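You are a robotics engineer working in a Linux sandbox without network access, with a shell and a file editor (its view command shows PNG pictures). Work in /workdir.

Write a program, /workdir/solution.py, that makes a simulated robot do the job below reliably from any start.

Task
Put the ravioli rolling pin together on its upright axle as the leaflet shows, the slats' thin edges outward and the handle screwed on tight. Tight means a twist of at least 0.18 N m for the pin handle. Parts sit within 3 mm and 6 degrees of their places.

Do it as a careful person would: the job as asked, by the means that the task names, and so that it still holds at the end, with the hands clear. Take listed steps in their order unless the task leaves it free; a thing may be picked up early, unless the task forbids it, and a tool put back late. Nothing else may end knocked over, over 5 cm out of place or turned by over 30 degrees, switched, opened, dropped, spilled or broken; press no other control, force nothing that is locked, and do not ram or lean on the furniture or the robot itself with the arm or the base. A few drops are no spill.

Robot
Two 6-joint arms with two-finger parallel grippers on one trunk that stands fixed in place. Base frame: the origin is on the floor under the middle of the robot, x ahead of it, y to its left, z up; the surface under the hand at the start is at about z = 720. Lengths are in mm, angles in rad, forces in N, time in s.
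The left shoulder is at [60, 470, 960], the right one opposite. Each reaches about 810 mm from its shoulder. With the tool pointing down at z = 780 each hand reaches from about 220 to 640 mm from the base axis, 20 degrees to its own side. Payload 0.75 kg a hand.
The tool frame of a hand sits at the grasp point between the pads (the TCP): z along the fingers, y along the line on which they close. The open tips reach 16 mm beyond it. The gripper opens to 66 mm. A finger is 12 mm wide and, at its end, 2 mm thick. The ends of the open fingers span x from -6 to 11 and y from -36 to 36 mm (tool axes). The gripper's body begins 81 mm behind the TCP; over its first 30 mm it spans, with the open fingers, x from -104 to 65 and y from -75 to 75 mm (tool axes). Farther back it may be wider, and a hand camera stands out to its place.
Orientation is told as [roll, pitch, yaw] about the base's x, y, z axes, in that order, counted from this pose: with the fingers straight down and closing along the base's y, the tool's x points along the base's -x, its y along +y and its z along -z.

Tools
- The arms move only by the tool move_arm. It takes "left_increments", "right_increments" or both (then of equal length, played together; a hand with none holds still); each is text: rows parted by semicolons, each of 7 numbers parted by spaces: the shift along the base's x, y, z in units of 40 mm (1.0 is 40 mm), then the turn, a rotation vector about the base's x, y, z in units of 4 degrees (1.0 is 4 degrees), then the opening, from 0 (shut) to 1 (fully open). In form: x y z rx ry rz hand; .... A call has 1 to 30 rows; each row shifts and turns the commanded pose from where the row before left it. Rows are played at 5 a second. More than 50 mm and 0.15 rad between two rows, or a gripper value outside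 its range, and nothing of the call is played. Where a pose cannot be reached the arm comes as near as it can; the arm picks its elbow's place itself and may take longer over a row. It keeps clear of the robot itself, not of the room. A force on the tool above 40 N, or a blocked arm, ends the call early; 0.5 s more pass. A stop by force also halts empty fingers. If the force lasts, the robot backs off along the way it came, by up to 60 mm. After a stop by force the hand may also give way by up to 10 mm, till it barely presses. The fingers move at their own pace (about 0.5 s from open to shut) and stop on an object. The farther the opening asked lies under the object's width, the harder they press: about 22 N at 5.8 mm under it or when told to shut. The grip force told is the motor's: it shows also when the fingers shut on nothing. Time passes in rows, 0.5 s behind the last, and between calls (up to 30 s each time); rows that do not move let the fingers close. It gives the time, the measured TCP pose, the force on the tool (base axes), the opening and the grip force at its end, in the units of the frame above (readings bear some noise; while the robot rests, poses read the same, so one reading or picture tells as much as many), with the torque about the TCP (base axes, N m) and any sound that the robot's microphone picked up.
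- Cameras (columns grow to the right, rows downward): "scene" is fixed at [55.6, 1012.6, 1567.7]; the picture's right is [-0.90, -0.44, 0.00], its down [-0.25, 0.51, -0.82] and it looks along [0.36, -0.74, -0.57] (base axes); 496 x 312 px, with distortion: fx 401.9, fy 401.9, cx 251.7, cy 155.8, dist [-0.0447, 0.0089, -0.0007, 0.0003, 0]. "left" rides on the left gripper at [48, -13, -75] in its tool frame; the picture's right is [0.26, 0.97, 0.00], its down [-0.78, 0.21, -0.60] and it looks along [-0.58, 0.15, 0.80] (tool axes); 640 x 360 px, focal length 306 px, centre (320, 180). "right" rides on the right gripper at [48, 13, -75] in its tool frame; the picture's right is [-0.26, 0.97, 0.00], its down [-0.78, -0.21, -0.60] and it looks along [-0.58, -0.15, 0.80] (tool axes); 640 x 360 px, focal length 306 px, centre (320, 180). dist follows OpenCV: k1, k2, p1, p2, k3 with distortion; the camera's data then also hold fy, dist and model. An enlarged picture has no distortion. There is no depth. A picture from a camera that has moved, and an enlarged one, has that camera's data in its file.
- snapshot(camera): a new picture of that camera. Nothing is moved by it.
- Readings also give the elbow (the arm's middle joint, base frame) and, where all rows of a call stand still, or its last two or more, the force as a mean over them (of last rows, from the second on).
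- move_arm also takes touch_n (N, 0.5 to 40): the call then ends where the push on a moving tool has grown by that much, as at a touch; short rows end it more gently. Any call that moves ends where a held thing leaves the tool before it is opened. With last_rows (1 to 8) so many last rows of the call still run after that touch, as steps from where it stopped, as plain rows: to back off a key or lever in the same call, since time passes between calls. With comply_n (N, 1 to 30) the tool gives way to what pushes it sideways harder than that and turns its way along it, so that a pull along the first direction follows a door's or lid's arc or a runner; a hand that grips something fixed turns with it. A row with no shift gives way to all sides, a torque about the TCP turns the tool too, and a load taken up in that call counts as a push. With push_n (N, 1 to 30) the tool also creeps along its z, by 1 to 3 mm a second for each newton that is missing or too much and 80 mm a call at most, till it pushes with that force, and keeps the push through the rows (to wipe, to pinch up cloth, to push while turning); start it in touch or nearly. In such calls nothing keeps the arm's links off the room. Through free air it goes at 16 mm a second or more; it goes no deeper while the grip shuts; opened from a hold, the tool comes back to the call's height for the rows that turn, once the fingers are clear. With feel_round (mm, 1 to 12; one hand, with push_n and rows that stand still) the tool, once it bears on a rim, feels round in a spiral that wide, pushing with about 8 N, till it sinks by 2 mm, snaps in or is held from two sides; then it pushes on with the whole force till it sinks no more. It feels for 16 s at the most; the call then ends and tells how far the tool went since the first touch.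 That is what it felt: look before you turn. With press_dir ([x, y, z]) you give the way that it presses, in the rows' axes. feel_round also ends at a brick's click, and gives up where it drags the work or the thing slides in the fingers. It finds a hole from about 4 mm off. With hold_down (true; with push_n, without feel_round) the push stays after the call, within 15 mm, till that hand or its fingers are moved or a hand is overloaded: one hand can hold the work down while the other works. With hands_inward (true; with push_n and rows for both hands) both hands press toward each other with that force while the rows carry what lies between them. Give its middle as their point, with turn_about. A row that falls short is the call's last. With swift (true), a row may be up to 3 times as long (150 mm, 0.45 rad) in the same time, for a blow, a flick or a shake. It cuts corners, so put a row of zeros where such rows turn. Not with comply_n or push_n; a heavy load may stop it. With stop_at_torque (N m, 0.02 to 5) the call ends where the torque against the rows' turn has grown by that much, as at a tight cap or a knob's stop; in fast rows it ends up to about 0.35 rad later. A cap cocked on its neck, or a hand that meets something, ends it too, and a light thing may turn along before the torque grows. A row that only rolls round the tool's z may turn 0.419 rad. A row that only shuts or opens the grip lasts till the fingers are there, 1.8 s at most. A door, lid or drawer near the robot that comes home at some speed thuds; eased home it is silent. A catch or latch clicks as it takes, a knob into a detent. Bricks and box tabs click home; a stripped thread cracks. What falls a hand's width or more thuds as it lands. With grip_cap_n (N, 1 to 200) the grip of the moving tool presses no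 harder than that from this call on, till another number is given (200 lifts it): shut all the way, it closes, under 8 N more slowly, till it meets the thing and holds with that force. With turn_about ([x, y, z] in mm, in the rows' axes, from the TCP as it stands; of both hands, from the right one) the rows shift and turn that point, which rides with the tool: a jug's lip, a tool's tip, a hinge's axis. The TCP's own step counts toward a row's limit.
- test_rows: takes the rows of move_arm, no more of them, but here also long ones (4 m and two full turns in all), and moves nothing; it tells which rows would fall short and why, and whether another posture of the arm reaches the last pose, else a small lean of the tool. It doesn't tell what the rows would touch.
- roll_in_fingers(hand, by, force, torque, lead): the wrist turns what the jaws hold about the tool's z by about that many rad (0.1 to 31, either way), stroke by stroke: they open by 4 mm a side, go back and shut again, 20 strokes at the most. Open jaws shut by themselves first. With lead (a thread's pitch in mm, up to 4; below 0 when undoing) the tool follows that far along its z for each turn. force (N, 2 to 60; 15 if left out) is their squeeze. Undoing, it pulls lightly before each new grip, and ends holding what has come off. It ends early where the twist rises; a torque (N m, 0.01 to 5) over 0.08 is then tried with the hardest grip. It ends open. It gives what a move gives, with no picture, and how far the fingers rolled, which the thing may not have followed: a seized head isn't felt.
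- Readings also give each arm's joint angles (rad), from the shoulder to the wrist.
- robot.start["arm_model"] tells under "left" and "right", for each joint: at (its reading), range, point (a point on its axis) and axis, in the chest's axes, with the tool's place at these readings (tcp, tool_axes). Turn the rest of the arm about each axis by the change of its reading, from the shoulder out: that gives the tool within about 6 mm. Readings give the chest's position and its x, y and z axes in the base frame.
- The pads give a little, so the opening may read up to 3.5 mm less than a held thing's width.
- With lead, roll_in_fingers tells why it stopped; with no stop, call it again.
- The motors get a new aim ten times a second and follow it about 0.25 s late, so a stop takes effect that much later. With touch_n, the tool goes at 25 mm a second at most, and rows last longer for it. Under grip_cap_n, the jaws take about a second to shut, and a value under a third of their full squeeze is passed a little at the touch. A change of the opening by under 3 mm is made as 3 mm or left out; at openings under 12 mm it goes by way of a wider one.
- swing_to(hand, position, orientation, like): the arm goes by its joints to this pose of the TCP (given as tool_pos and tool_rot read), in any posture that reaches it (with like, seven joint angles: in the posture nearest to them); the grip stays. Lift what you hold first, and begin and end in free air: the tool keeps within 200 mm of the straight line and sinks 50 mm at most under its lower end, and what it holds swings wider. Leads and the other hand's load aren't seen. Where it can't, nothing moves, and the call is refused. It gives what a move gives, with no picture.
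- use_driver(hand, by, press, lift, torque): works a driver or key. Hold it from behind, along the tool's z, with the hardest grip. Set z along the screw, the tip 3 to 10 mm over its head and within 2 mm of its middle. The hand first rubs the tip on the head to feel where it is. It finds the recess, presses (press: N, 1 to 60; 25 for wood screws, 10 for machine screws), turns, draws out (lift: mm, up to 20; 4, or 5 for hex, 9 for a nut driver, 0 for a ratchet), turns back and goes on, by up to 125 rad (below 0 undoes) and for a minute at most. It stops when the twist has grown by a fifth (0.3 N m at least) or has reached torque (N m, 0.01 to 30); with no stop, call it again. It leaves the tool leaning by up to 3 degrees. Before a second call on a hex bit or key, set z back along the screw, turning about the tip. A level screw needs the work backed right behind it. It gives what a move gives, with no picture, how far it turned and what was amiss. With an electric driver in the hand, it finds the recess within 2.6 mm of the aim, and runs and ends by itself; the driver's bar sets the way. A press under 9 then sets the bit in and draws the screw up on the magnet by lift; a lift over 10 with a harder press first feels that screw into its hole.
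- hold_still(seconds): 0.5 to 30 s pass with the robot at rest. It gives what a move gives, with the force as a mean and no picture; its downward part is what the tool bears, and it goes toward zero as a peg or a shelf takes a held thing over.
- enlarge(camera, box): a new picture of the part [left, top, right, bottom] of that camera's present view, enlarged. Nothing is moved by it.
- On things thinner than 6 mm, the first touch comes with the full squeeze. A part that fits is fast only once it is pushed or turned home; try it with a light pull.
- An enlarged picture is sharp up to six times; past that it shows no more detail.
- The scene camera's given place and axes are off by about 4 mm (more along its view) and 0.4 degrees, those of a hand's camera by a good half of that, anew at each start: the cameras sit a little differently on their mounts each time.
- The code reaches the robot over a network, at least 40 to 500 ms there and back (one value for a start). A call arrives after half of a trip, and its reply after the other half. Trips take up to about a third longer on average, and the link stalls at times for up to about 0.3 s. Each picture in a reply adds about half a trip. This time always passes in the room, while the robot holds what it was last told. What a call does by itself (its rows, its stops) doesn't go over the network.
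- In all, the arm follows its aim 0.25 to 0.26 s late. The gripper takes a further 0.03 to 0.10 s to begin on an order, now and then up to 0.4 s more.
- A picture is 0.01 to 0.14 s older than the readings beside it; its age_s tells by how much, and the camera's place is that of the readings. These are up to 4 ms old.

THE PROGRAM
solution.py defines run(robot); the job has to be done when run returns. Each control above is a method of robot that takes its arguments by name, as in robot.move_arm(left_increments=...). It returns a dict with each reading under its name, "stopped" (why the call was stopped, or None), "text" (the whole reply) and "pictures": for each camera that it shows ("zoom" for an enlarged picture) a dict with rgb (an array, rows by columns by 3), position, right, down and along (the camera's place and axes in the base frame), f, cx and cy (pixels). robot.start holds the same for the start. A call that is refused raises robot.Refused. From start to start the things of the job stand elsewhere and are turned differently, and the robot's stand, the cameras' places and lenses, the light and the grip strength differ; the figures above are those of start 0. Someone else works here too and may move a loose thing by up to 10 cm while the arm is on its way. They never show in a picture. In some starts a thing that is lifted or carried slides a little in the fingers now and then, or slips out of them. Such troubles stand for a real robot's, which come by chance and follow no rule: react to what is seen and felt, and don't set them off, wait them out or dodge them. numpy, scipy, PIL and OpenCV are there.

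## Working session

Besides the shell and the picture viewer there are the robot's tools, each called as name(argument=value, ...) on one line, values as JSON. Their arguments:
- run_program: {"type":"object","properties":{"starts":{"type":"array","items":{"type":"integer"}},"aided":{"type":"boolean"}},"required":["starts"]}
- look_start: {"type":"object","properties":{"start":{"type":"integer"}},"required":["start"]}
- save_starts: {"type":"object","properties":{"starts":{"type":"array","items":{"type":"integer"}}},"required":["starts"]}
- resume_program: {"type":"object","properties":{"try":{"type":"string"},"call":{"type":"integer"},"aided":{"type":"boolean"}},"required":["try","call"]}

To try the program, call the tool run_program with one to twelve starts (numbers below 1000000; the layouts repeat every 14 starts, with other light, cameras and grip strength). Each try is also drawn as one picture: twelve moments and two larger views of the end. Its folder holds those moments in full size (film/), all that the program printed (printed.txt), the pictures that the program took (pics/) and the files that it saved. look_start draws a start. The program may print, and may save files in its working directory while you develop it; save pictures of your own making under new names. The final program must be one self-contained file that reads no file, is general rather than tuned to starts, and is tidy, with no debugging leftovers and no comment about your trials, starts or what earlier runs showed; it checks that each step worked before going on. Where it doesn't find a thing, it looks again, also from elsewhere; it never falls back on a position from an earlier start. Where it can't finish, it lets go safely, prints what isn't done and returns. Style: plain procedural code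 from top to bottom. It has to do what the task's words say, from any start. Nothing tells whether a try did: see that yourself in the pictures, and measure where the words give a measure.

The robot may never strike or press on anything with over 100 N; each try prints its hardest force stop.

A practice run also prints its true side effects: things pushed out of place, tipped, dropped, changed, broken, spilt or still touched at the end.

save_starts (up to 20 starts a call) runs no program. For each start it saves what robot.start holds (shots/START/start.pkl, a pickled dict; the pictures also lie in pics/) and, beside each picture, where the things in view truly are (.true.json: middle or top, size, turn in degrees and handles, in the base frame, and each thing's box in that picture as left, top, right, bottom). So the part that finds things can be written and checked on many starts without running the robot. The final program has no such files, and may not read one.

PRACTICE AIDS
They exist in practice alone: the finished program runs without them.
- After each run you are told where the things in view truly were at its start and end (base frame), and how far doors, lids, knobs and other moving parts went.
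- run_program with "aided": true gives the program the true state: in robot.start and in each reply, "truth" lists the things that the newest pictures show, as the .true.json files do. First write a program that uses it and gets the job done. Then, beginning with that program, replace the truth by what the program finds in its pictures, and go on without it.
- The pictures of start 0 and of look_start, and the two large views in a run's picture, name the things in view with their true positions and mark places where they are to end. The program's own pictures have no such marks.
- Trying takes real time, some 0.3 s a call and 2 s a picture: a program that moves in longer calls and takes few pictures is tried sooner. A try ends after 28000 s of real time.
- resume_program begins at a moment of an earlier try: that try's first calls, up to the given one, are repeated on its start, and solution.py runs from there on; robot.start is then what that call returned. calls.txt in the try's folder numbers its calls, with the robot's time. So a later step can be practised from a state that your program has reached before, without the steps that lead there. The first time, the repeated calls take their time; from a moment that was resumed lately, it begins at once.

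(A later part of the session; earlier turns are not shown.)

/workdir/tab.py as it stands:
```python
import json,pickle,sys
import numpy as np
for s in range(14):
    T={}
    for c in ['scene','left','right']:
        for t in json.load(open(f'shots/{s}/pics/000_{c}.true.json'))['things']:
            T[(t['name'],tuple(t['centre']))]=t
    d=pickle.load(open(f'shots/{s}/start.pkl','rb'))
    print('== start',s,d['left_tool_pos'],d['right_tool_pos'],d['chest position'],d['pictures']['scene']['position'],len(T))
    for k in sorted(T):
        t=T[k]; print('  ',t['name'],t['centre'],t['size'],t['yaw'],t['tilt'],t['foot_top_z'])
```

View /workdir/runs/003_start0/film.png

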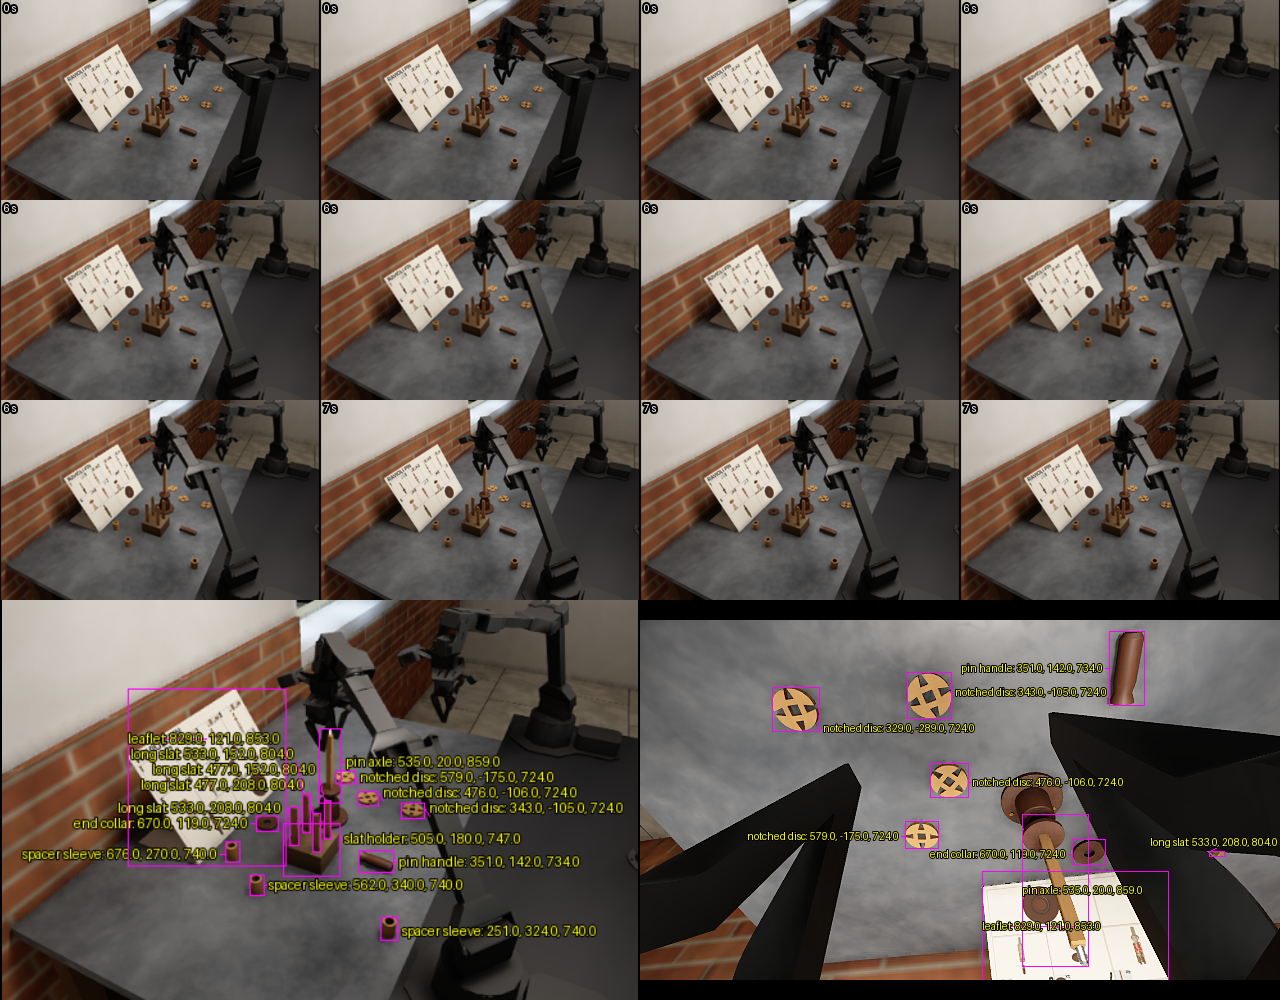

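View /workdir/runs/003_start0/pics/001_zoom.png

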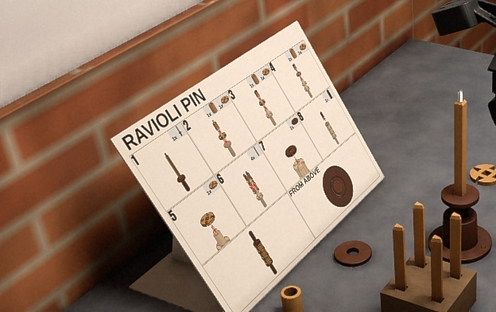

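View /workdir/runs/003_start0/pics/002_zoom.png

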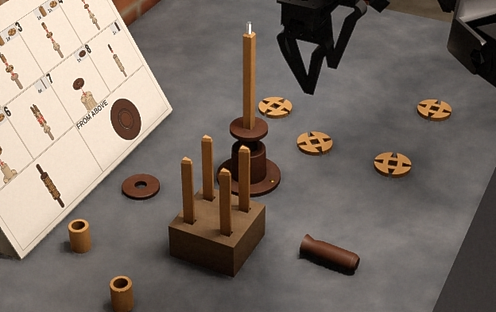

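View /workdir/runs/003_start0/pics/003_zoom.png

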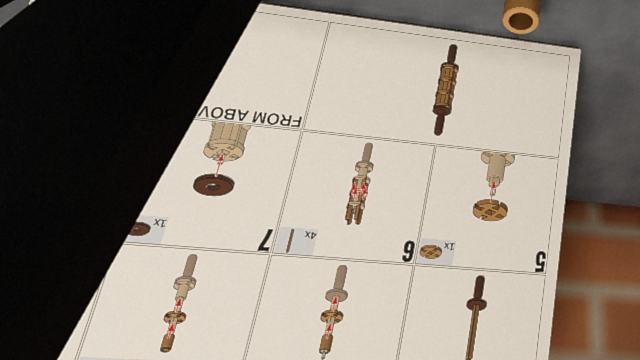

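View /workdir/runs/003_start0/pics/004_zoom.png

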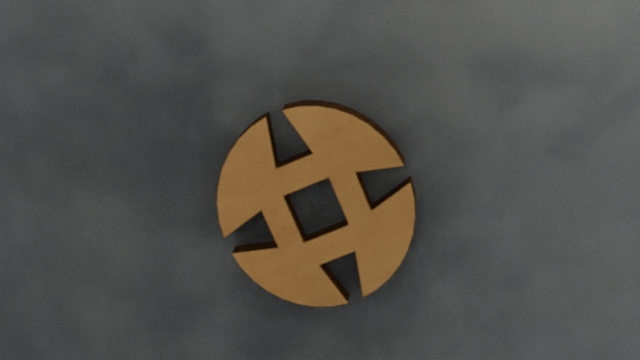

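View /workdir/runs/003_start0/pics/005_zoom.png

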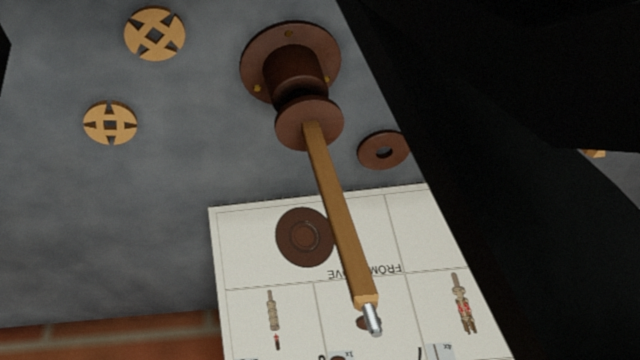

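View /workdir/runs/003_start0/pics/008_left.png

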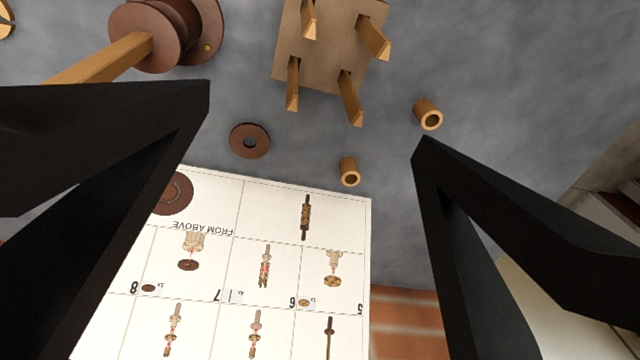

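```bash
cd /workdir; cat > solution.py <<'E'
import numpy as np, pickle
def run(robot):
    r=robot.swing_to(hand="left",position=[520,170,1120],orientation=[0,-0.7,0]); print(r['text'])
    r=robot.snapshot(camera="left"); print(r['text']); print(r['truth'])
    r=robot.swing_to(hand="left",position=[520,170,1120],orientation=[0,-0.9,0]); print(r['text'])
    r=robot.snapshot(camera="left"); 
    for b in [[200,0,440,135],[200,100,440,235],[100,0,340,135],[300,0,540,135]]:
        r=robot.enlarge(camera="left",box=b)
E
```

```text
(no output)
```

run_program(starts=[0], aided=true)

```text
start 0: the program ran to its end; ended at 7 s after 8 calls; force stops 0; side effects: none; picture: runs/004_start0/film.png
truly, at the start (base frame, mm): notched disc middle [579.0, -175.0, 724.0], turned 169.0 degrees; spacer sleeve middle [251.0, 324.0, 740.0], turned 158.0 degrees; notched disc middle [343.0, -105.0, 724.0], turned 101.0 degrees; spacer sleeve middle [562.0, 340.0, 740.0], turned -32.0 degrees; notched disc middle [329.0, -289.0, 724.0], turned -2.0 degrees; spacer sleeve middle [676.0, 270.0, 740.0], turned 97.0 degrees; notched disc middle [476.0, -106.0, 724.0], turned -47.0 degrees; long slat middle [477.0, 208.0, 804.0], turned -180.0 degrees; long slat middle [533.0, 208.0, 804.0], turned -180.0 degrees; long slat middle [477.0, 152.0, 804.0], turned -180.0 degrees; long slat middle [533.0, 152.0, 804.0], turned -180.0 degrees; end collar middle [670.0, 119.0, 724.0], turned 34.0 degrees; pin handle middle [351.0, 142.0, 734.0], turned 177.0 degrees; pin axle middle [535.0, 20.0, 859.0], turned -90.0 degrees; slat holder middle [505.0, 180.0, 747.0], turned -90.0 degrees
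truly, at the end (base frame, mm): notched disc middle [579.0, -175.0, 724.0], turned 169.0 degrees; spacer sleeve middle [251.0, 324.0, 740.0], turned 158.0 degrees; notched disc middle [343.0, -105.0, 724.0], turned 101.0 degrees; spacer sleeve middle [562.0, 340.0, 740.0], turned -32.0 degrees; notched disc middle [329.0, -289.0, 724.0], turned -2.0 degrees; spacer sleeve middle [676.0, 270.0, 740.0], turned 97.0 degrees; notched disc middle [476.0, -106.0, 724.0], turned -47.0 degrees; long slat middle [477.0, 208.0, 804.0], turned -180.0 degrees; long slat middle [533.0, 208.0, 804.0], turned -180.0 degrees; long slat middle [477.0, 152.0, 804.0], turned -180.0 degrees; long slat middle [533.0, 152.0, 804.0], turned -180.0 degrees; end collar middle [670.0, 119.0, 724.0], turned 34.0 degrees; pin handle middle [351.0, 142.0, 734.0], turned 177.0 degrees; pin axle middle [535.0, 20.0, 859.0], turned -90.0 degrees; slat holder middle [505.0, 180.0, 747.0], turned -90.0 degrees; leaflet middle [829.0, 121.0, 853.0], turned -90.0 degrees
eeve', 'centre': [562.0, 340.0, 740.0], 'size': [28.0, 28.0, 40.0], 'yaw': -32.0, 'tilt': 0, 'foot_top_z': [720.0, 760.0]}, {'name': 'notched disc', 'centre': [329.0, -289.0, 724.0], 'size': [58.0, 58.0, 8.0], 'yaw': -2.0, 'tilt': 0, 'foot_top_z': [720.0, 728.0]}, {'name': 'spacer sleeve', 'centre': [676.0, 270.0, 740.0], 'size': [28.0, 28.0, 40.0], 'yaw': 97.0, 'tilt': 0, 'foot_top_z': [720.0, 760.0]}, {'name': 'notched disc', 'centre': [476.0, -106.0, 724.0], 'size': [58.0, 58.0, 8.0], 'yaw': -47.0, 'tilt': 0, 'foot_top_z': [720.0, 728.0]}, {'name': 'long slat', 'centre': [477.0, 208.0, 804.0], 'size': [14.0, 11.0, 152.0], 'yaw': -180.0, 'tilt': 0, 'foot_top_z': [728.0, 879.0]}, {'name': 'long slat', 'centre': [533.0, 208.0, 804.0],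 'size': [14.0, 11.0, 152.0], 'yaw': -180.0, 'tilt': 0, 'foot_top_z': [728.0, 879.0]}, {'name': 'long slat', 'centre': [477.0, 152.0, 804.0], 'size': [14.0, 11.0, 152.0], 'yaw': -180.0, 'tilt': 0, 'foot_top_z': [728.0, 879.0]}, {'name': 'long slat', 'centre': [533.0, 152.0, 804.0], 'size': [14.0, 11.0, 152.0], 'yaw': -180.0, 'tilt': 0, 'foot_top_z': [728.0, 879.0]}, {'name': 'end collar', 'centre': [670.0, 119.0, 724.0], 'size': [58.0, 58.0, 8.0], 'yaw': 34.0, 'tilt': 0, 'foot_top_z': [720.0, 728.0]}, {'name': 'pin handle', 'centre': [351.0, 142.0, 734.0], 'size': [30.0, 30.0, 80.0], 'yaw': 177.0, 'tilt': 92, 'foot_top_z': [718.0, 750.0]}, {'name': 'pin axle', 'centre': [535.0, 20.0, 859.0], 'size': [58.0, 58.0, 262.0], 'yaw': -90.0, 'tilt': 0, 'foot_top_z': [728.0, 990.0]}, {'name': 'slat holder', 'centre': [505.0, 180.0, 747.0], 'size': [100.0, 100.0, 55.0], 'yaw': -90.0, 'tilt': 0, 'foot_top_z': [720.0, 775.0]}, {'name': 'leaflet', 'centre': [829.0, 121.0, 853.0], 'size': [420.0, 193.0, 265.0], 'yaw': -90.0, 'tilt': 0, 'foot_top_z': [720.0, 985.0]}]
t: 3.6
left_tool_pos: [523.3, 168.9, 1101.7]
left_tool_rot: [0.033, -0.86, -0.021]
left_force: [9.5, -7.7, 3.1]
left_ft_torque: [0.0, 0.1, 0.03]
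left_finger_gap: 65.9
left_grasp_force: 0.0
left_joint angles: [0.773, 0.265, 0.0, 1.312, -0.695, 1.007, 0.979]
left_elbow: [157.2, 375.1, 1234.0]
right_tool_pos: [282.7, -53.6, 1060.7]
right_tool_rot: [-0.019, 0.01, 0.005]
right_force: [-0.9, -0.9, -0.5]
right_ft_torque: [0.0, -0.07, -0.06]
right_finger_gap: 65.9
right_grasp_force: 0.1
right_joint angles: [1.079, 0.44, 0.0, 0.949, 0.002, 1.775, 1.073]
right_elbow: [146.0, -310.1, 1206.0]
chest position: [0.0, -0.1, 960.0]
chest axes: [[1.0, 0.0, 0.0], [0.0, 1.0, 0.0], [0.0, 0.0, 1.0]]
```

```bash
cd /workdir; ls runs/004_start0/pics; python3 -c "
from PIL import Image
import glob
f=sorted(glob.glob('runs/004_start0/pics/*.png'))[3:]
print(f)
W=Image.new('RGB',(1280,360*((len(f)+1)//2)))
for i,x in enumerate(f): W.paste(Image.open(x).rotate(180),(640*(i%2),360*(i//2)))
W.save('pics/m.png')"
```

```text
000_left.json
000_left.png
000_right.json
000_right.png
000_scene.json
000_scene.png
002_left.json
002_left.png
004_left.json
004_left.png
005_zoom.json
005_zoom.png
006_zoom.json
006_zoom.png
008_zoom.json
008_zoom.png
009_zoom.json
009_zoom.png
['runs/004_start0/pics/002_left.png', 'runs/004_start0/pics/004_left.png', 'runs/004_start0/pics/005_zoom.png', 'runs/004_start0/pics/006_zoom.png', 'runs/004_start0/pics/008_zoom.png', 'runs/004_start0/pics/009_zoom.png']
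```

View /workdir/pics/m.png

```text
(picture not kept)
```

```bash
cd /workdir
cat > solution.py <<'E'
import numpy as np, pickle
from scipy.spatial.transform import Rotation as Ro
R0=np.diag([-1.,1,-1])
def rpy(R): return list(Ro.from_matrix(R@R0.T).as_euler('xyz'))
def tool(az,tilt,up=True):
    az,tilt=np.radians([az,tilt])
    z=np.array([np.sin(tilt)*np.cos(az),np.sin(tilt)*np.sin(az),-np.cos(tilt)])
    y=np.array([-np.sin(az),np.cos(az),0])*(-1 if up else 1)
    return np.c_[np.cross(y,z),y,z]
def run(robot):
    def sw(h,p,R):
        try:
            r=robot.swing_to(hand=h,position=list(map(float,p)),orientation=rpy(R)); print(h,p,r[h+'_tool_pos'],r[h+'_tool_rot'],np.round(rpy(R),3),r[h+'_joint angles'],r['stopped'])
        except robot.Refused as e: print('refused',h,p,e)
    sw('right',[330,-230,1120],tool(90,60,False))
    sw('left',[350,100,1080],tool(0,0,False))
    robot.snapshot(camera='right'); robot.enlarge(camera='scene',box=[220,0,380,100])
    sw('left',[350,100,1080],tool(-90,0,False))
    robot.snapshot(camera='right'); robot.enlarge(camera='scene',box=[220,0,380,100])
    sw('left',[350,100,1080],tool(-170,0,False))
    robot.snapshot(camera='right'); robot.enlarge(camera='scene',box=[220,0,380,100])
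    sw('left',[400,200,1050],tool(-40,45,True))
    robot.snapshot(camera='left'); robot.enlarge(camera='scene',box=[200,0,400,125])
    sw('left',[440,230,950],tool(-40,45,True))
    robot.snapshot(camera='left'); robot.enlarge(camera='scene',box=[200,60,400,185])
E
```

```text
(no output)
```

run_program(starts=[0])

```text
start 0: the program ran to its end; ended at 23 s after 16 calls; force stops 0; side effects: none; picture: runs/005_start0/film.png
truly, at the start (base frame, mm): notched disc middle [579.0, -175.0, 724.0], turned 169.0 degrees; spacer sleeve middle [251.0, 324.0, 740.0], turned 158.0 degrees; notched disc middle [343.0, -105.0, 724.0], turned 101.0 degrees; spacer sleeve middle [562.0, 340.0, 740.0], turned -32.0 degrees; notched disc middle [329.0, -289.0, 724.0], turned -2.0 degrees; spacer sleeve middle [676.0, 270.0, 740.0], turned 97.0 degrees; notched disc middle [476.0, -106.0, 724.0], turned -47.0 degrees; long slat middle [477.0, 208.0, 804.0], turned -180.0 degrees; long slat middle [533.0, 208.0, 804.0], turned -180.0 degrees; long slat middle [477.0, 152.0, 804.0], turned -180.0 degrees; long slat middle [533.0, 152.0, 804.0], turned -180.0 degrees; end collar middle [670.0, 119.0, 724.0], turned 34.0 degrees; pin handle middle [351.0, 142.0, 734.0], turned 177.0 degrees; pin axle middle [535.0, 20.0, 859.0], turned -90.0 degrees; slat holder middle [505.0, 180.0, 747.0], turned -90.0 degrees
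truly, at the end (base frame, mm): spacer sleeve middle [251.0, 324.0, 740.0], turned 158.0 degrees; notched disc middle [343.0, -105.0, 724.0], turned 101.0 degrees; spacer sleeve middle [562.0, 340.0, 740.0], turned -32.0 degrees; notched disc middle [329.0, -289.0, 724.0], turned -2.0 degrees; spacer sleeve middle [676.0, 270.0, 740.0], turned 97.0 degrees; notched disc middle [476.0, -106.0, 724.0], turned -47.0 degrees; long slat middle [477.0, 208.0, 804.0], turned -180.0 degrees; long slat middle [533.0, 208.0, 804.0], turned -180.0 degrees; long slat middle [477.0, 152.0, 804.0], turned -180.0 degrees; long slat middle [533.0, 152.0, 804.0], turned -180.0 degrees; end collar middle [670.0, 119.0, 724.0], turned 34.0 degrees; pin handle middle [351.0, 142.0, 734.0], turned 177.0 degrees; slat holder middle [505.0, 180.0, 747.0], turned -90.0 degrees; pin axle middle [535.0, 20.0, 859.0], turned -90.0 degrees; leaflet middle [829.0, 121.0, 853.0], turned -90.0 degrees
right [330, -230, 1120] [330.6, -229.3, 1112.3] [0.042, -1.031, 1.543] [ 0.    -1.047  1.571] [0.248, -0.237, 0.0, 1.977, 1.056, 1.29, -1.58] None
left [350, 100, 1080] [349.9, 102.4, 1070.8] [0.023, 0.015, 0.0] [0. 0. 0.] [0.902, 0.435, 0.0, 0.923, 0.0, 1.812, 0.901] None
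left [350, 100, 1080] [350.4, 101.4, 1071.4] [-0.014, 0.019, -1.559] [ 0.     0.    -1.571] [0.904, 0.438, 0.0, 0.916, -0.002, 1.813, -0.656] None
left [350, 100, 1080] [351.7, 99.9, 1071.7] [-0.015, -0.007, -2.958] [ 0.     0.    -2.967] [0.904, 0.442, 0.0, 0.909, -0.002, 1.808, -2.056] None
left [400, 200, 1050] [399.4, 197.7, 1039.7] [-0.002, 0.756, 2.431] [0.    0.785 2.443] [0.661, -0.166, 0.0, 2.009, 0.061, 0.543, 3.054] None
left [440, 230, 950] [437.3, 227.8, 947.2] [0.003, 0.777, 2.435] [0.    0.785 2.443] [0.506, 0.01, 0.0, 2.161, 0.621, 0.25, 2.391] None
```

```bash
cd /workdir; cat > mont.py <<'E'
import sys,glob
from PIL import Image
import numpy as np
def mont(files,out,cols=2,w=640,gamma=1.0):
    ims=[Image.open(f).convert('RGB') if isinstance(f,str) else Image.fromarray(f) for f in files]
    h=w*360//640
    W=Image.new('RGB',(w*cols,h*((len(ims)+cols-1)//cols)))
    for i,im in enumerate(ims):
        s=min(w/im.width,h/im.height)
        im=im.resize((int(im.width*s),int(im.height*s)),Image.LANCZOS)
        if gamma!=1: im=Image.fromarray((255*(np.asarray(im)/255.)**gamma).astype('uint8'))
        W.paste(im,(w*(i%cols),h*(i//cols)))
    W.save(out)
if __name__=='__main__':
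    d=glob.glob(f'runs/{sys.argv[1]}*')[0]
    f=sorted(glob.glob(d+'/pics/*.png'))
    a,b=int(sys.argv[2]),int(sys.argv[3])
    g=float(sys.argv[4]) if len(sys.argv)>4 else 1
    cols=int(sys.argv[5]) if len(sys.argv)>5 else 2
    print(len(f),[x.split('/')[-1] for x in f[a:b]])
    mont(f[a:b],'pics/m.png',cols,1280//cols,g)
E
python3 mont.py 005 3 13 0.55
```

```text
13 ['003_right.png', '005_zoom.png', '007_right.png', '008_zoom.png', '011_right.png', '012_zoom.png', '015_left.png', '016_zoom.png', '018_left.png', '019_zoom.png']
```

View /workdir/pics/m.png

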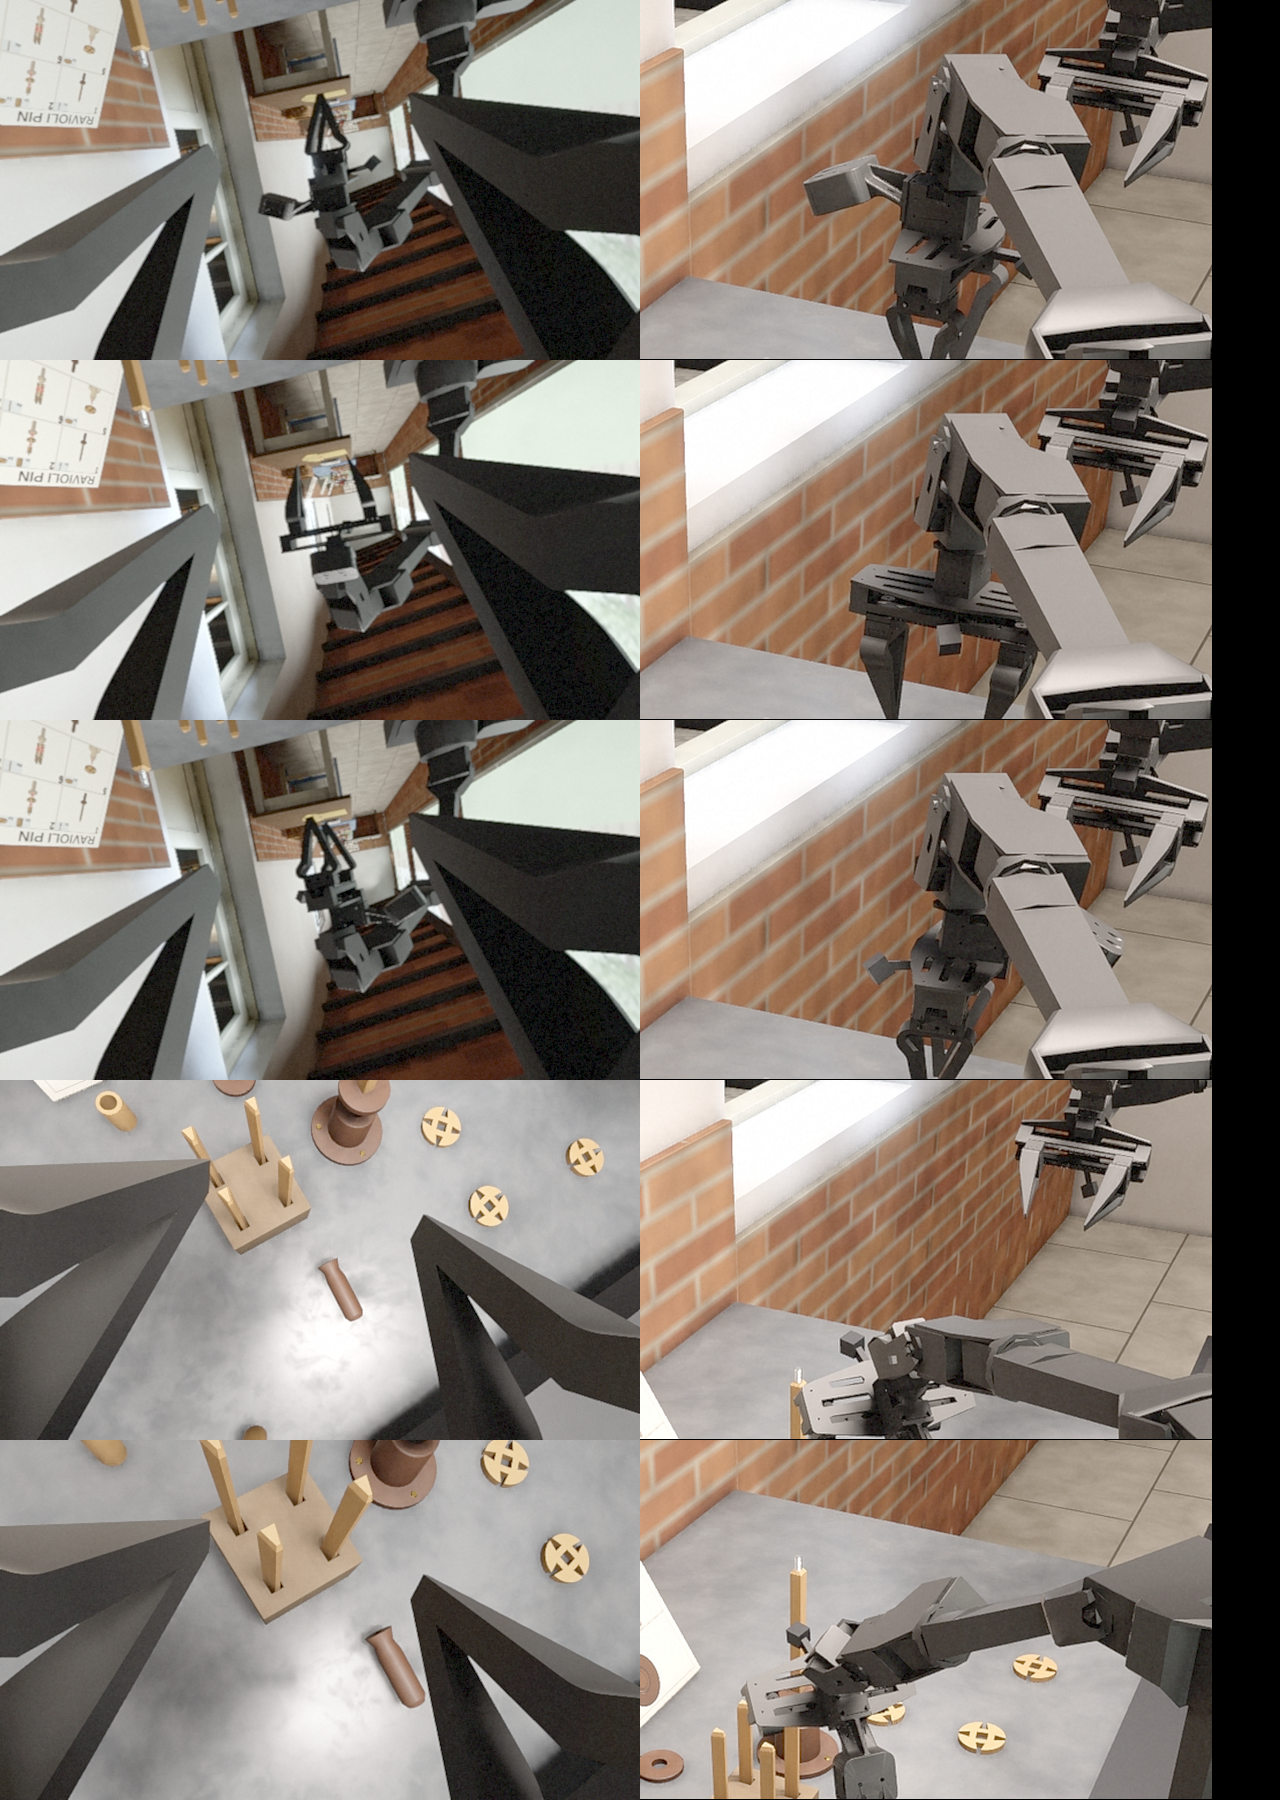

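```bash
cd /workdir
python3 -c "
from mont import *
mont([f'shots/{s}/pics/000_right.png' for s in range(1,13)],'pics/m.png',3,426)
mont([f'shots/{s}/pics/000_scene.png' for s in range(2,14)],'pics/m2.png',3,460)"
```

```text
(no output)
```

View /workdir/pics/m.png

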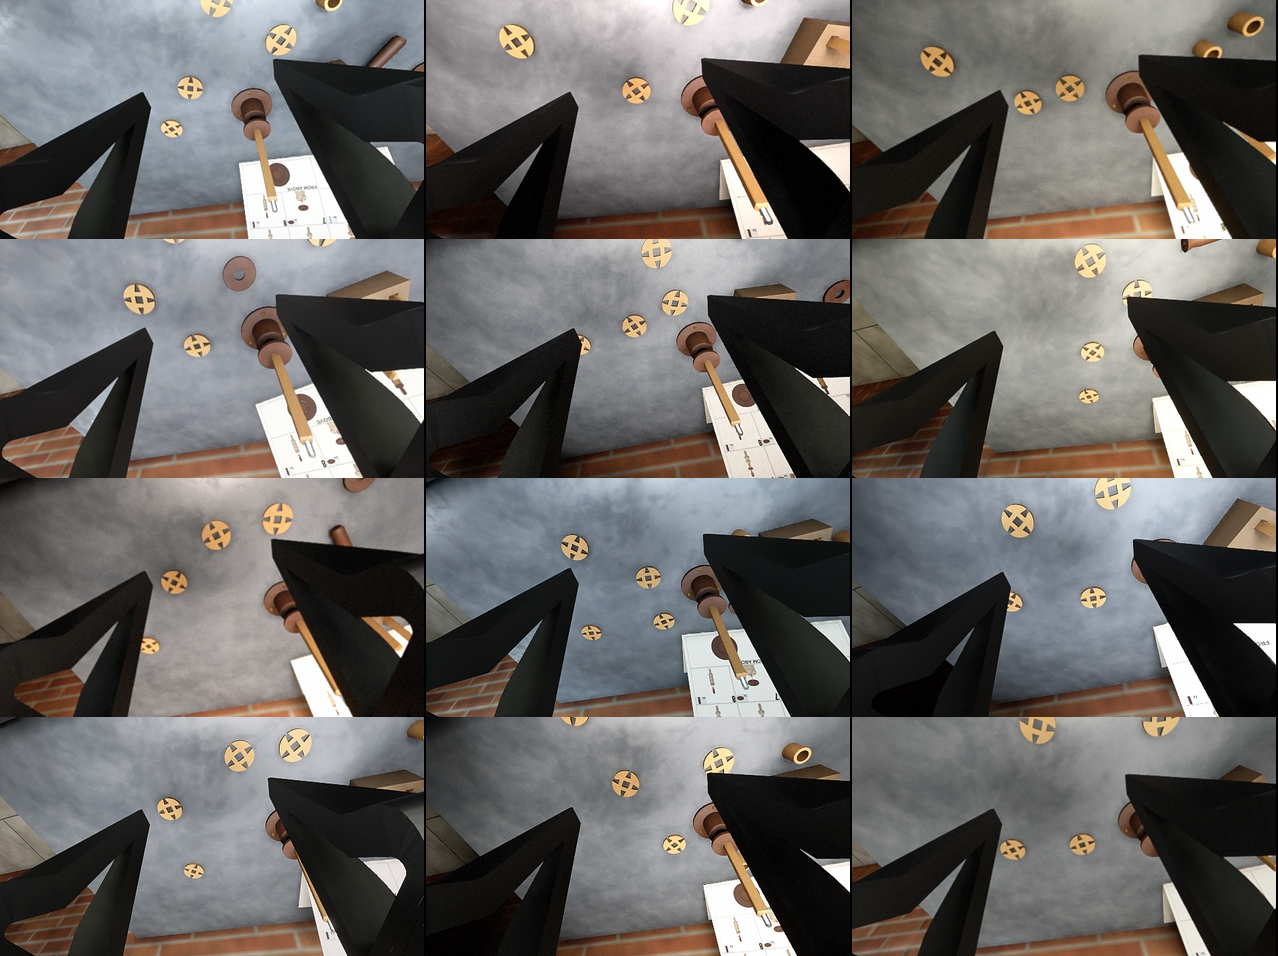

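View /workdir/pics/m2.png

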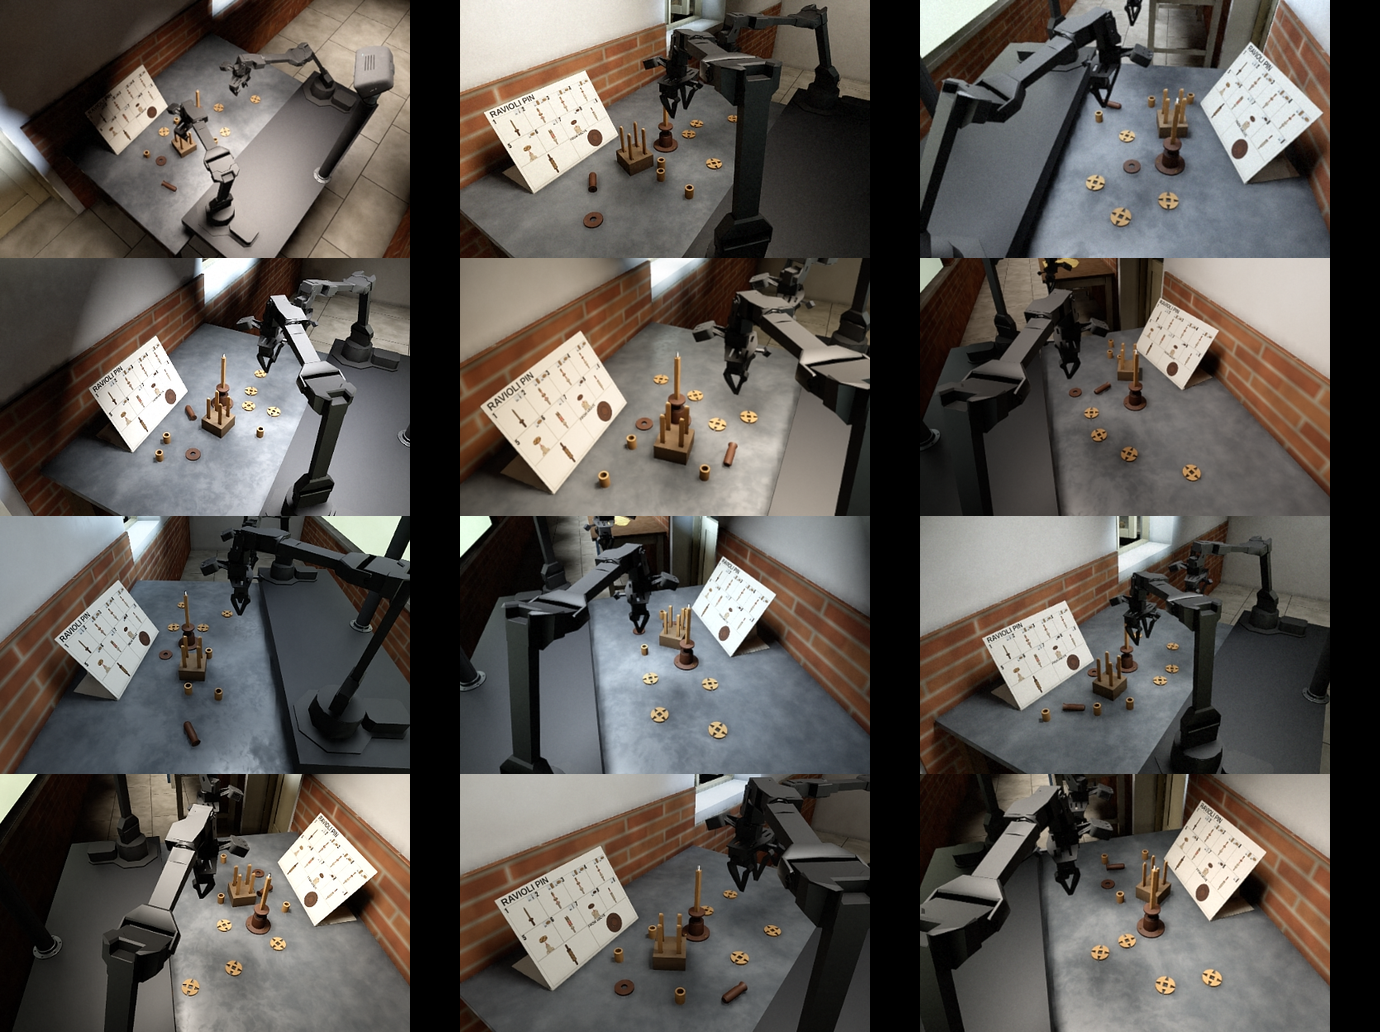

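```bash
cd /workdir; mkdir -p dev; cat > dev/k0.py <<'E'
import numpy as np, pickle
from scipy.spatial.transform import Rotation as Ro
R0=np.diag([-1.,1,-1])
SH={'left':np.array([60,470,960.]),'right':np.array([60,-470,960.])}
MI={'left':-1,'right':1}
LO=np.array([-3.054,-1.815,0.035,-3.054,-1.8326,-3.054]);HI=np.array([3.054,1.2217,3.1067,3.054,2.199,3.054])
def Rz(a): c,s=np.cos(a),np.sin(a); return np.array([[c,-s,0],[s,c,0],[0,0,1.]])
def Ry(a): c,s=np.cos(a),np.sin(a); return np.array([[c,0,s],[0,1.,0],[-s,0,c]])
def T(R,p): M=np.eye(4); M[:3,:3]=R; M[:3,3]=p; return M
def rpy(R): return [float(x) for x in Ro.from_matrix(R@R0.T).as_euler('xyz')]
def tool(az,tilt,up=True):
    az,tilt=np.radians([az,tilt])
    z=np.array([np.sin(tilt)*np.cos(az),np.sin(tilt)*np.sin(az),-np.cos(tilt)])
    y=np.array([-np.sin(az),np.cos(az),0])*(-1 if up else 1)
    return np.c_[np.cross(y,z),y,z]
def fk(h,q):
    m=MI[h]; R=Rz(m*q[0])@Ry(q[1]); p=SH[h]+R@[60,0,300]
    R=R@Ry(q[2]); p=p+R@[0,0,300]
    R=R@Rz(m*q[3])@Ry(q[4])@Rz(m*q[5])
    return T(R,p+R@[0,0,200])
def qs(r,h): return np.delete(np.array(r[h+'_joint angles']),2)
def pose(r,h): return T(Ro.from_euler('xyz',r[h+'_tool_rot']).as_matrix()@R0,r[h+'_tool_pos'])
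class Rec:
    def __init__(s,robot): s.r=robot; s.start=robot.start; s.Refused=robot.Refused; s.log=[('start',{},robot.start)]
    def __getattr__(s,n):
        def f(**k):
            r=getattr(s.r,n)(**k); s.log.append((n,k,r)); return r
        return f
    def save(s): pickle.dump(s.log,open('log.pkl','wb'))
def rows(L): return ';'.join(' '.join('%.5f'%x for x in list(np.array(l[:3])/40)+list(np.degrees(l[3:6])/4)+[l[6]]) for l in L)
E
cat > dev/e1.py <<'E'
def run(robot):
    robot=Rec(robot)
    def sw(h,p,R):
        try:
            r=robot.swing_to(hand=h,position=list(map(float,p)),orientation=rpy(R)); print('swing',h,p,r[h+'_tool_pos'],r[h+'_joint angles'],r['stopped'],np.round(fk(h,qs(r,h))[:3,3]-r[h+'_tool_pos'],1))
        except robot.Refused as e: print('refused',h,p,e)
    def mv(L,**k):
        r=robot.move_arm(left_increments=rows(L),**k); print(L[0][:6],len(L),r['t'],r['left_tool_pos'],r['left_tool_rot'],r['left_force'],r['left_joint angles'],list(r.get('pictures',{})))
        return r
    sw('right',[300,-300,1080],tool(0,0,False))
    sw('left',[380,100,1000],tool(-45,45,False))
    r=mv([[0,0,0,0,0,0,1]]); print(r['text'])
    for i in range(6): mv([[0,0,2,0,0,0,1]])
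    for i in range(6): mv([[0,0,-2,0,0,0,1]])
    for i in range(6): mv([[1.4,1.4,0,0,0,0,1]])
    for i in range(6): mv([[-1.4,-1.4,0,0,0,0,1]])
    mv([[0,0,10,0,0,0,1]]*3);mv([[0,0,-10,0,0,0,1]]*3)
    r=robot.hold_still(seconds=3); print(r['text'])
    robot.save()
E
cat dev/k0.py dev/e1.py > solution.py
```

```text
(no output)
```

run_program(starts=[0])

```text
start 0: the program ran to its end; ended at 42 s after 30 calls; force stops 0; side effects: none; picture: runs/006_start0/film.png
truly, at the start (base frame, mm): notched disc middle [579.0, -175.0, 724.0], turned 169.0 degrees; spacer sleeve middle [251.0, 324.0, 740.0], turned 158.0 degrees; notched disc middle [343.0, -105.0, 724.0], turned 101.0 degrees; spacer sleeve middle [562.0, 340.0, 740.0], turned -32.0 degrees; notched disc middle [329.0, -289.0, 724.0], turned -2.0 degrees; spacer sleeve middle [676.0, 270.0, 740.0], turned 97.0 degrees; notched disc middle [476.0, -106.0, 724.0], turned -47.0 degrees; long slat middle [477.0, 208.0, 804.0], turned -180.0 degrees; long slat middle [533.0, 208.0, 804.0], turned -180.0 degrees; long slat middle [477.0, 152.0, 804.0], turned -180.0 degrees; long slat middle [533.0, 152.0, 804.0], turned -180.0 degrees; end collar middle [670.0, 119.0, 724.0], turned 34.0 degrees; pin handle middle [351.0, 142.0, 734.0], turned 177.0 degrees; pin axle middle [535.0, 20.0, 859.0], turned -90.0 degrees; slat holder middle [505.0, 180.0, 747.0], turned -90.0 degrees
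truly, at the end (base frame, mm): notched disc middle [579.0, -175.0, 724.0], turned 169.0 degrees; spacer sleeve middle [251.0, 324.0, 740.0], turned 158.0 degrees; notched disc middle [343.0, -105.0, 724.0], turned 101.0 degrees; spacer sleeve middle [562.0, 340.0, 740.0], turned -32.0 degrees; notched disc middle [329.0, -289.0, 724.0], turned -2.0 degrees; spacer sleeve middle [676.0, 270.0, 740.0], turned 97.0 degrees; notched disc middle [476.0, -106.0, 724.0], turned -47.0 degrees; long slat middle [477.0, 208.0, 804.0], turned -180.0 degrees; long slat middle [533.0, 208.0, 804.0], turned -180.0 degrees; long slat middle [477.0, 152.0, 804.0], turned -180.0 degrees; long slat middle [533.0, 152.0, 804.0], turned -180.0 degrees; end collar middle [670.0, 119.0, 724.0], turned 34.0 degrees; pin handle middle [351.0, 142.0, 734.0], turned 177.0 degrees; pin axle middle [535.0, 20.0, 859.0], turned -90.0 degrees; slat holder middle [505.0, 180.0, 747.0], turned -90.0 degrees
 1.4, 0, 0, 0, 0] 1 23.4 [381.2, 102.9, 993.4] [-0.002, -0.771, -0.788] [-0.2, -2.6, 3.1] [0.876, 0.049, 0.0, 1.934, -0.152, 0.394, 0.201] []
[1.4, 1.4, 0, 0, 0, 0] 1 24.6 [382.8, 105.1, 992.3] [-0.001, -0.77, -0.791] [1.8, -4.2, 2.4] [0.867, 0.049, 0.0, 1.937, -0.138, 0.393, 0.182] []
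[1.4, 1.4, 0, 0, 0, 0] 1 25.8 [384.1, 106.4, 991.8] [-0.002, -0.768, -0.789] [0.8, -1.8, 2.0] [0.862, 0.049, 0.0, 1.937, -0.126, 0.393, 0.169] []
[1.4, 1.4, 0, 0, 0, 0] 1 27.1 [385.3, 107.9, 991.7] [-0.002, -0.766, -0.791] [1.0, -2.9, 1.4] [0.857, 0.049, 0.0, 1.939, -0.117, 0.393, 0.155] []
[-1.4, -1.4, 0, 0, 0, 0] 1 28.2 [385.7, 108.3, 991.6] [0.0, -0.768, -0.789] [0.9, 0.0, 1.0] [0.857, 0.049, 0.0, 1.939, -0.124, 0.391, 0.164] []
[-1.4, -1.4, 0, 0, 0, 0] 1 29.4 [386.3, 108.9, 991.5] [0.0, -0.768, -0.785] [1.5, -1.2, 2.0] [0.857, 0.049, 0.0, 1.939, -0.133, 0.391, 0.173] []
[-1.4, -1.4, 0, 0, 0, 0] 1 30.6 [385.4, 107.7, 991.5] [0.002, -0.768, -0.784] [1.3, 0.2, 1.8] [0.862, 0.049, 0.0, 1.939, -0.145, 0.391, 0.188] []
[-1.4, -1.4, 0, 0, 0, 0] 1 31.9 [383.8, 106.5, 991.5] [0.002, -0.768, -0.784] [-0.1, 3.6, 1.3] [0.867, 0.049, 0.0, 1.939, -0.155, 0.391, 0.202] []
[-1.4, -1.4, 0, 0, 0, 0] 1 33.1 [382.1, 105.0, 991.4] [0.002, -0.77, -0.785] [-1.0, 3.8, 0.9] [0.873, 0.049, 0.0, 1.939, -0.164, 0.391, 0.216] []
[-1.4, -1.4, 0, 0, 0, 0] 1 34.3 [380.7, 104.0, 990.9] [0.002, -0.767, -0.784] [-1.1, 3.1, -0.8] [0.878, 0.049, 0.0, 1.939, -0.175, 0.396, 0.229] []
[0, 0, 10, 0, 0, 0] 3 35.9 [379.5, 104.6, 1008.9] [0.002, -0.742, -0.78] [0.3, -0.5, -5.7] [0.881, 0.031, 0.0, 1.887, -0.152, 0.49, 0.209] []
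[0, 0, -10, 0, 0, 0] 3 37.5 [380.4, 102.3, 995.7] [0.002, -0.773, -0.784] [1.1, -0.5, 3.7] [0.883, 0.045, 0.0, 1.93, -0.178, 0.401, 0.234] []
t: 41.6
left_tool_pos: [379.8, 102.4, 994.4]
left_tool_rot: [0.002, -0.772, -0.785]
left_force: [1.9, -0.2, 3.0]
left_mean force: [1.66, -0.35, 3.09]
left_ft_torque: [0.05, 0.04, -0.01]
left_finger_gap: 65.9
left_grasp_force: 0.1
left_joint angles: [0.883, 0.045, 0.0, 1.934, -0.18, 0.4, 0.234]
left_elbow: [107.0, 413.2, 1257.0]
right_tool_pos: [299.7, -299.7, 1073.7]
right_tool_rot: [-0.011, 0.016, 0.002]
right_force: [1.0, 1.0, 0.1]
right_mean force: [1.25, 1.29, 0.29]
right_ft_torque: [0.0, 0.01, -0.06]
right_finger_gap: 65.9
right_grasp_force: 0.1
right_joint angles: [0.616, -0.204, 0.0, 1.749, 0.002, 1.614, 0.614]
right_elbow: [57.9, -471.2, 1266.0]
chest position: [0.0, -0.1, 960.0]
chest axes: [[1.0, 0.0, 0.0], [0.0, 1.0, 0.0], [0.0, 0.0, 1.0]]
```

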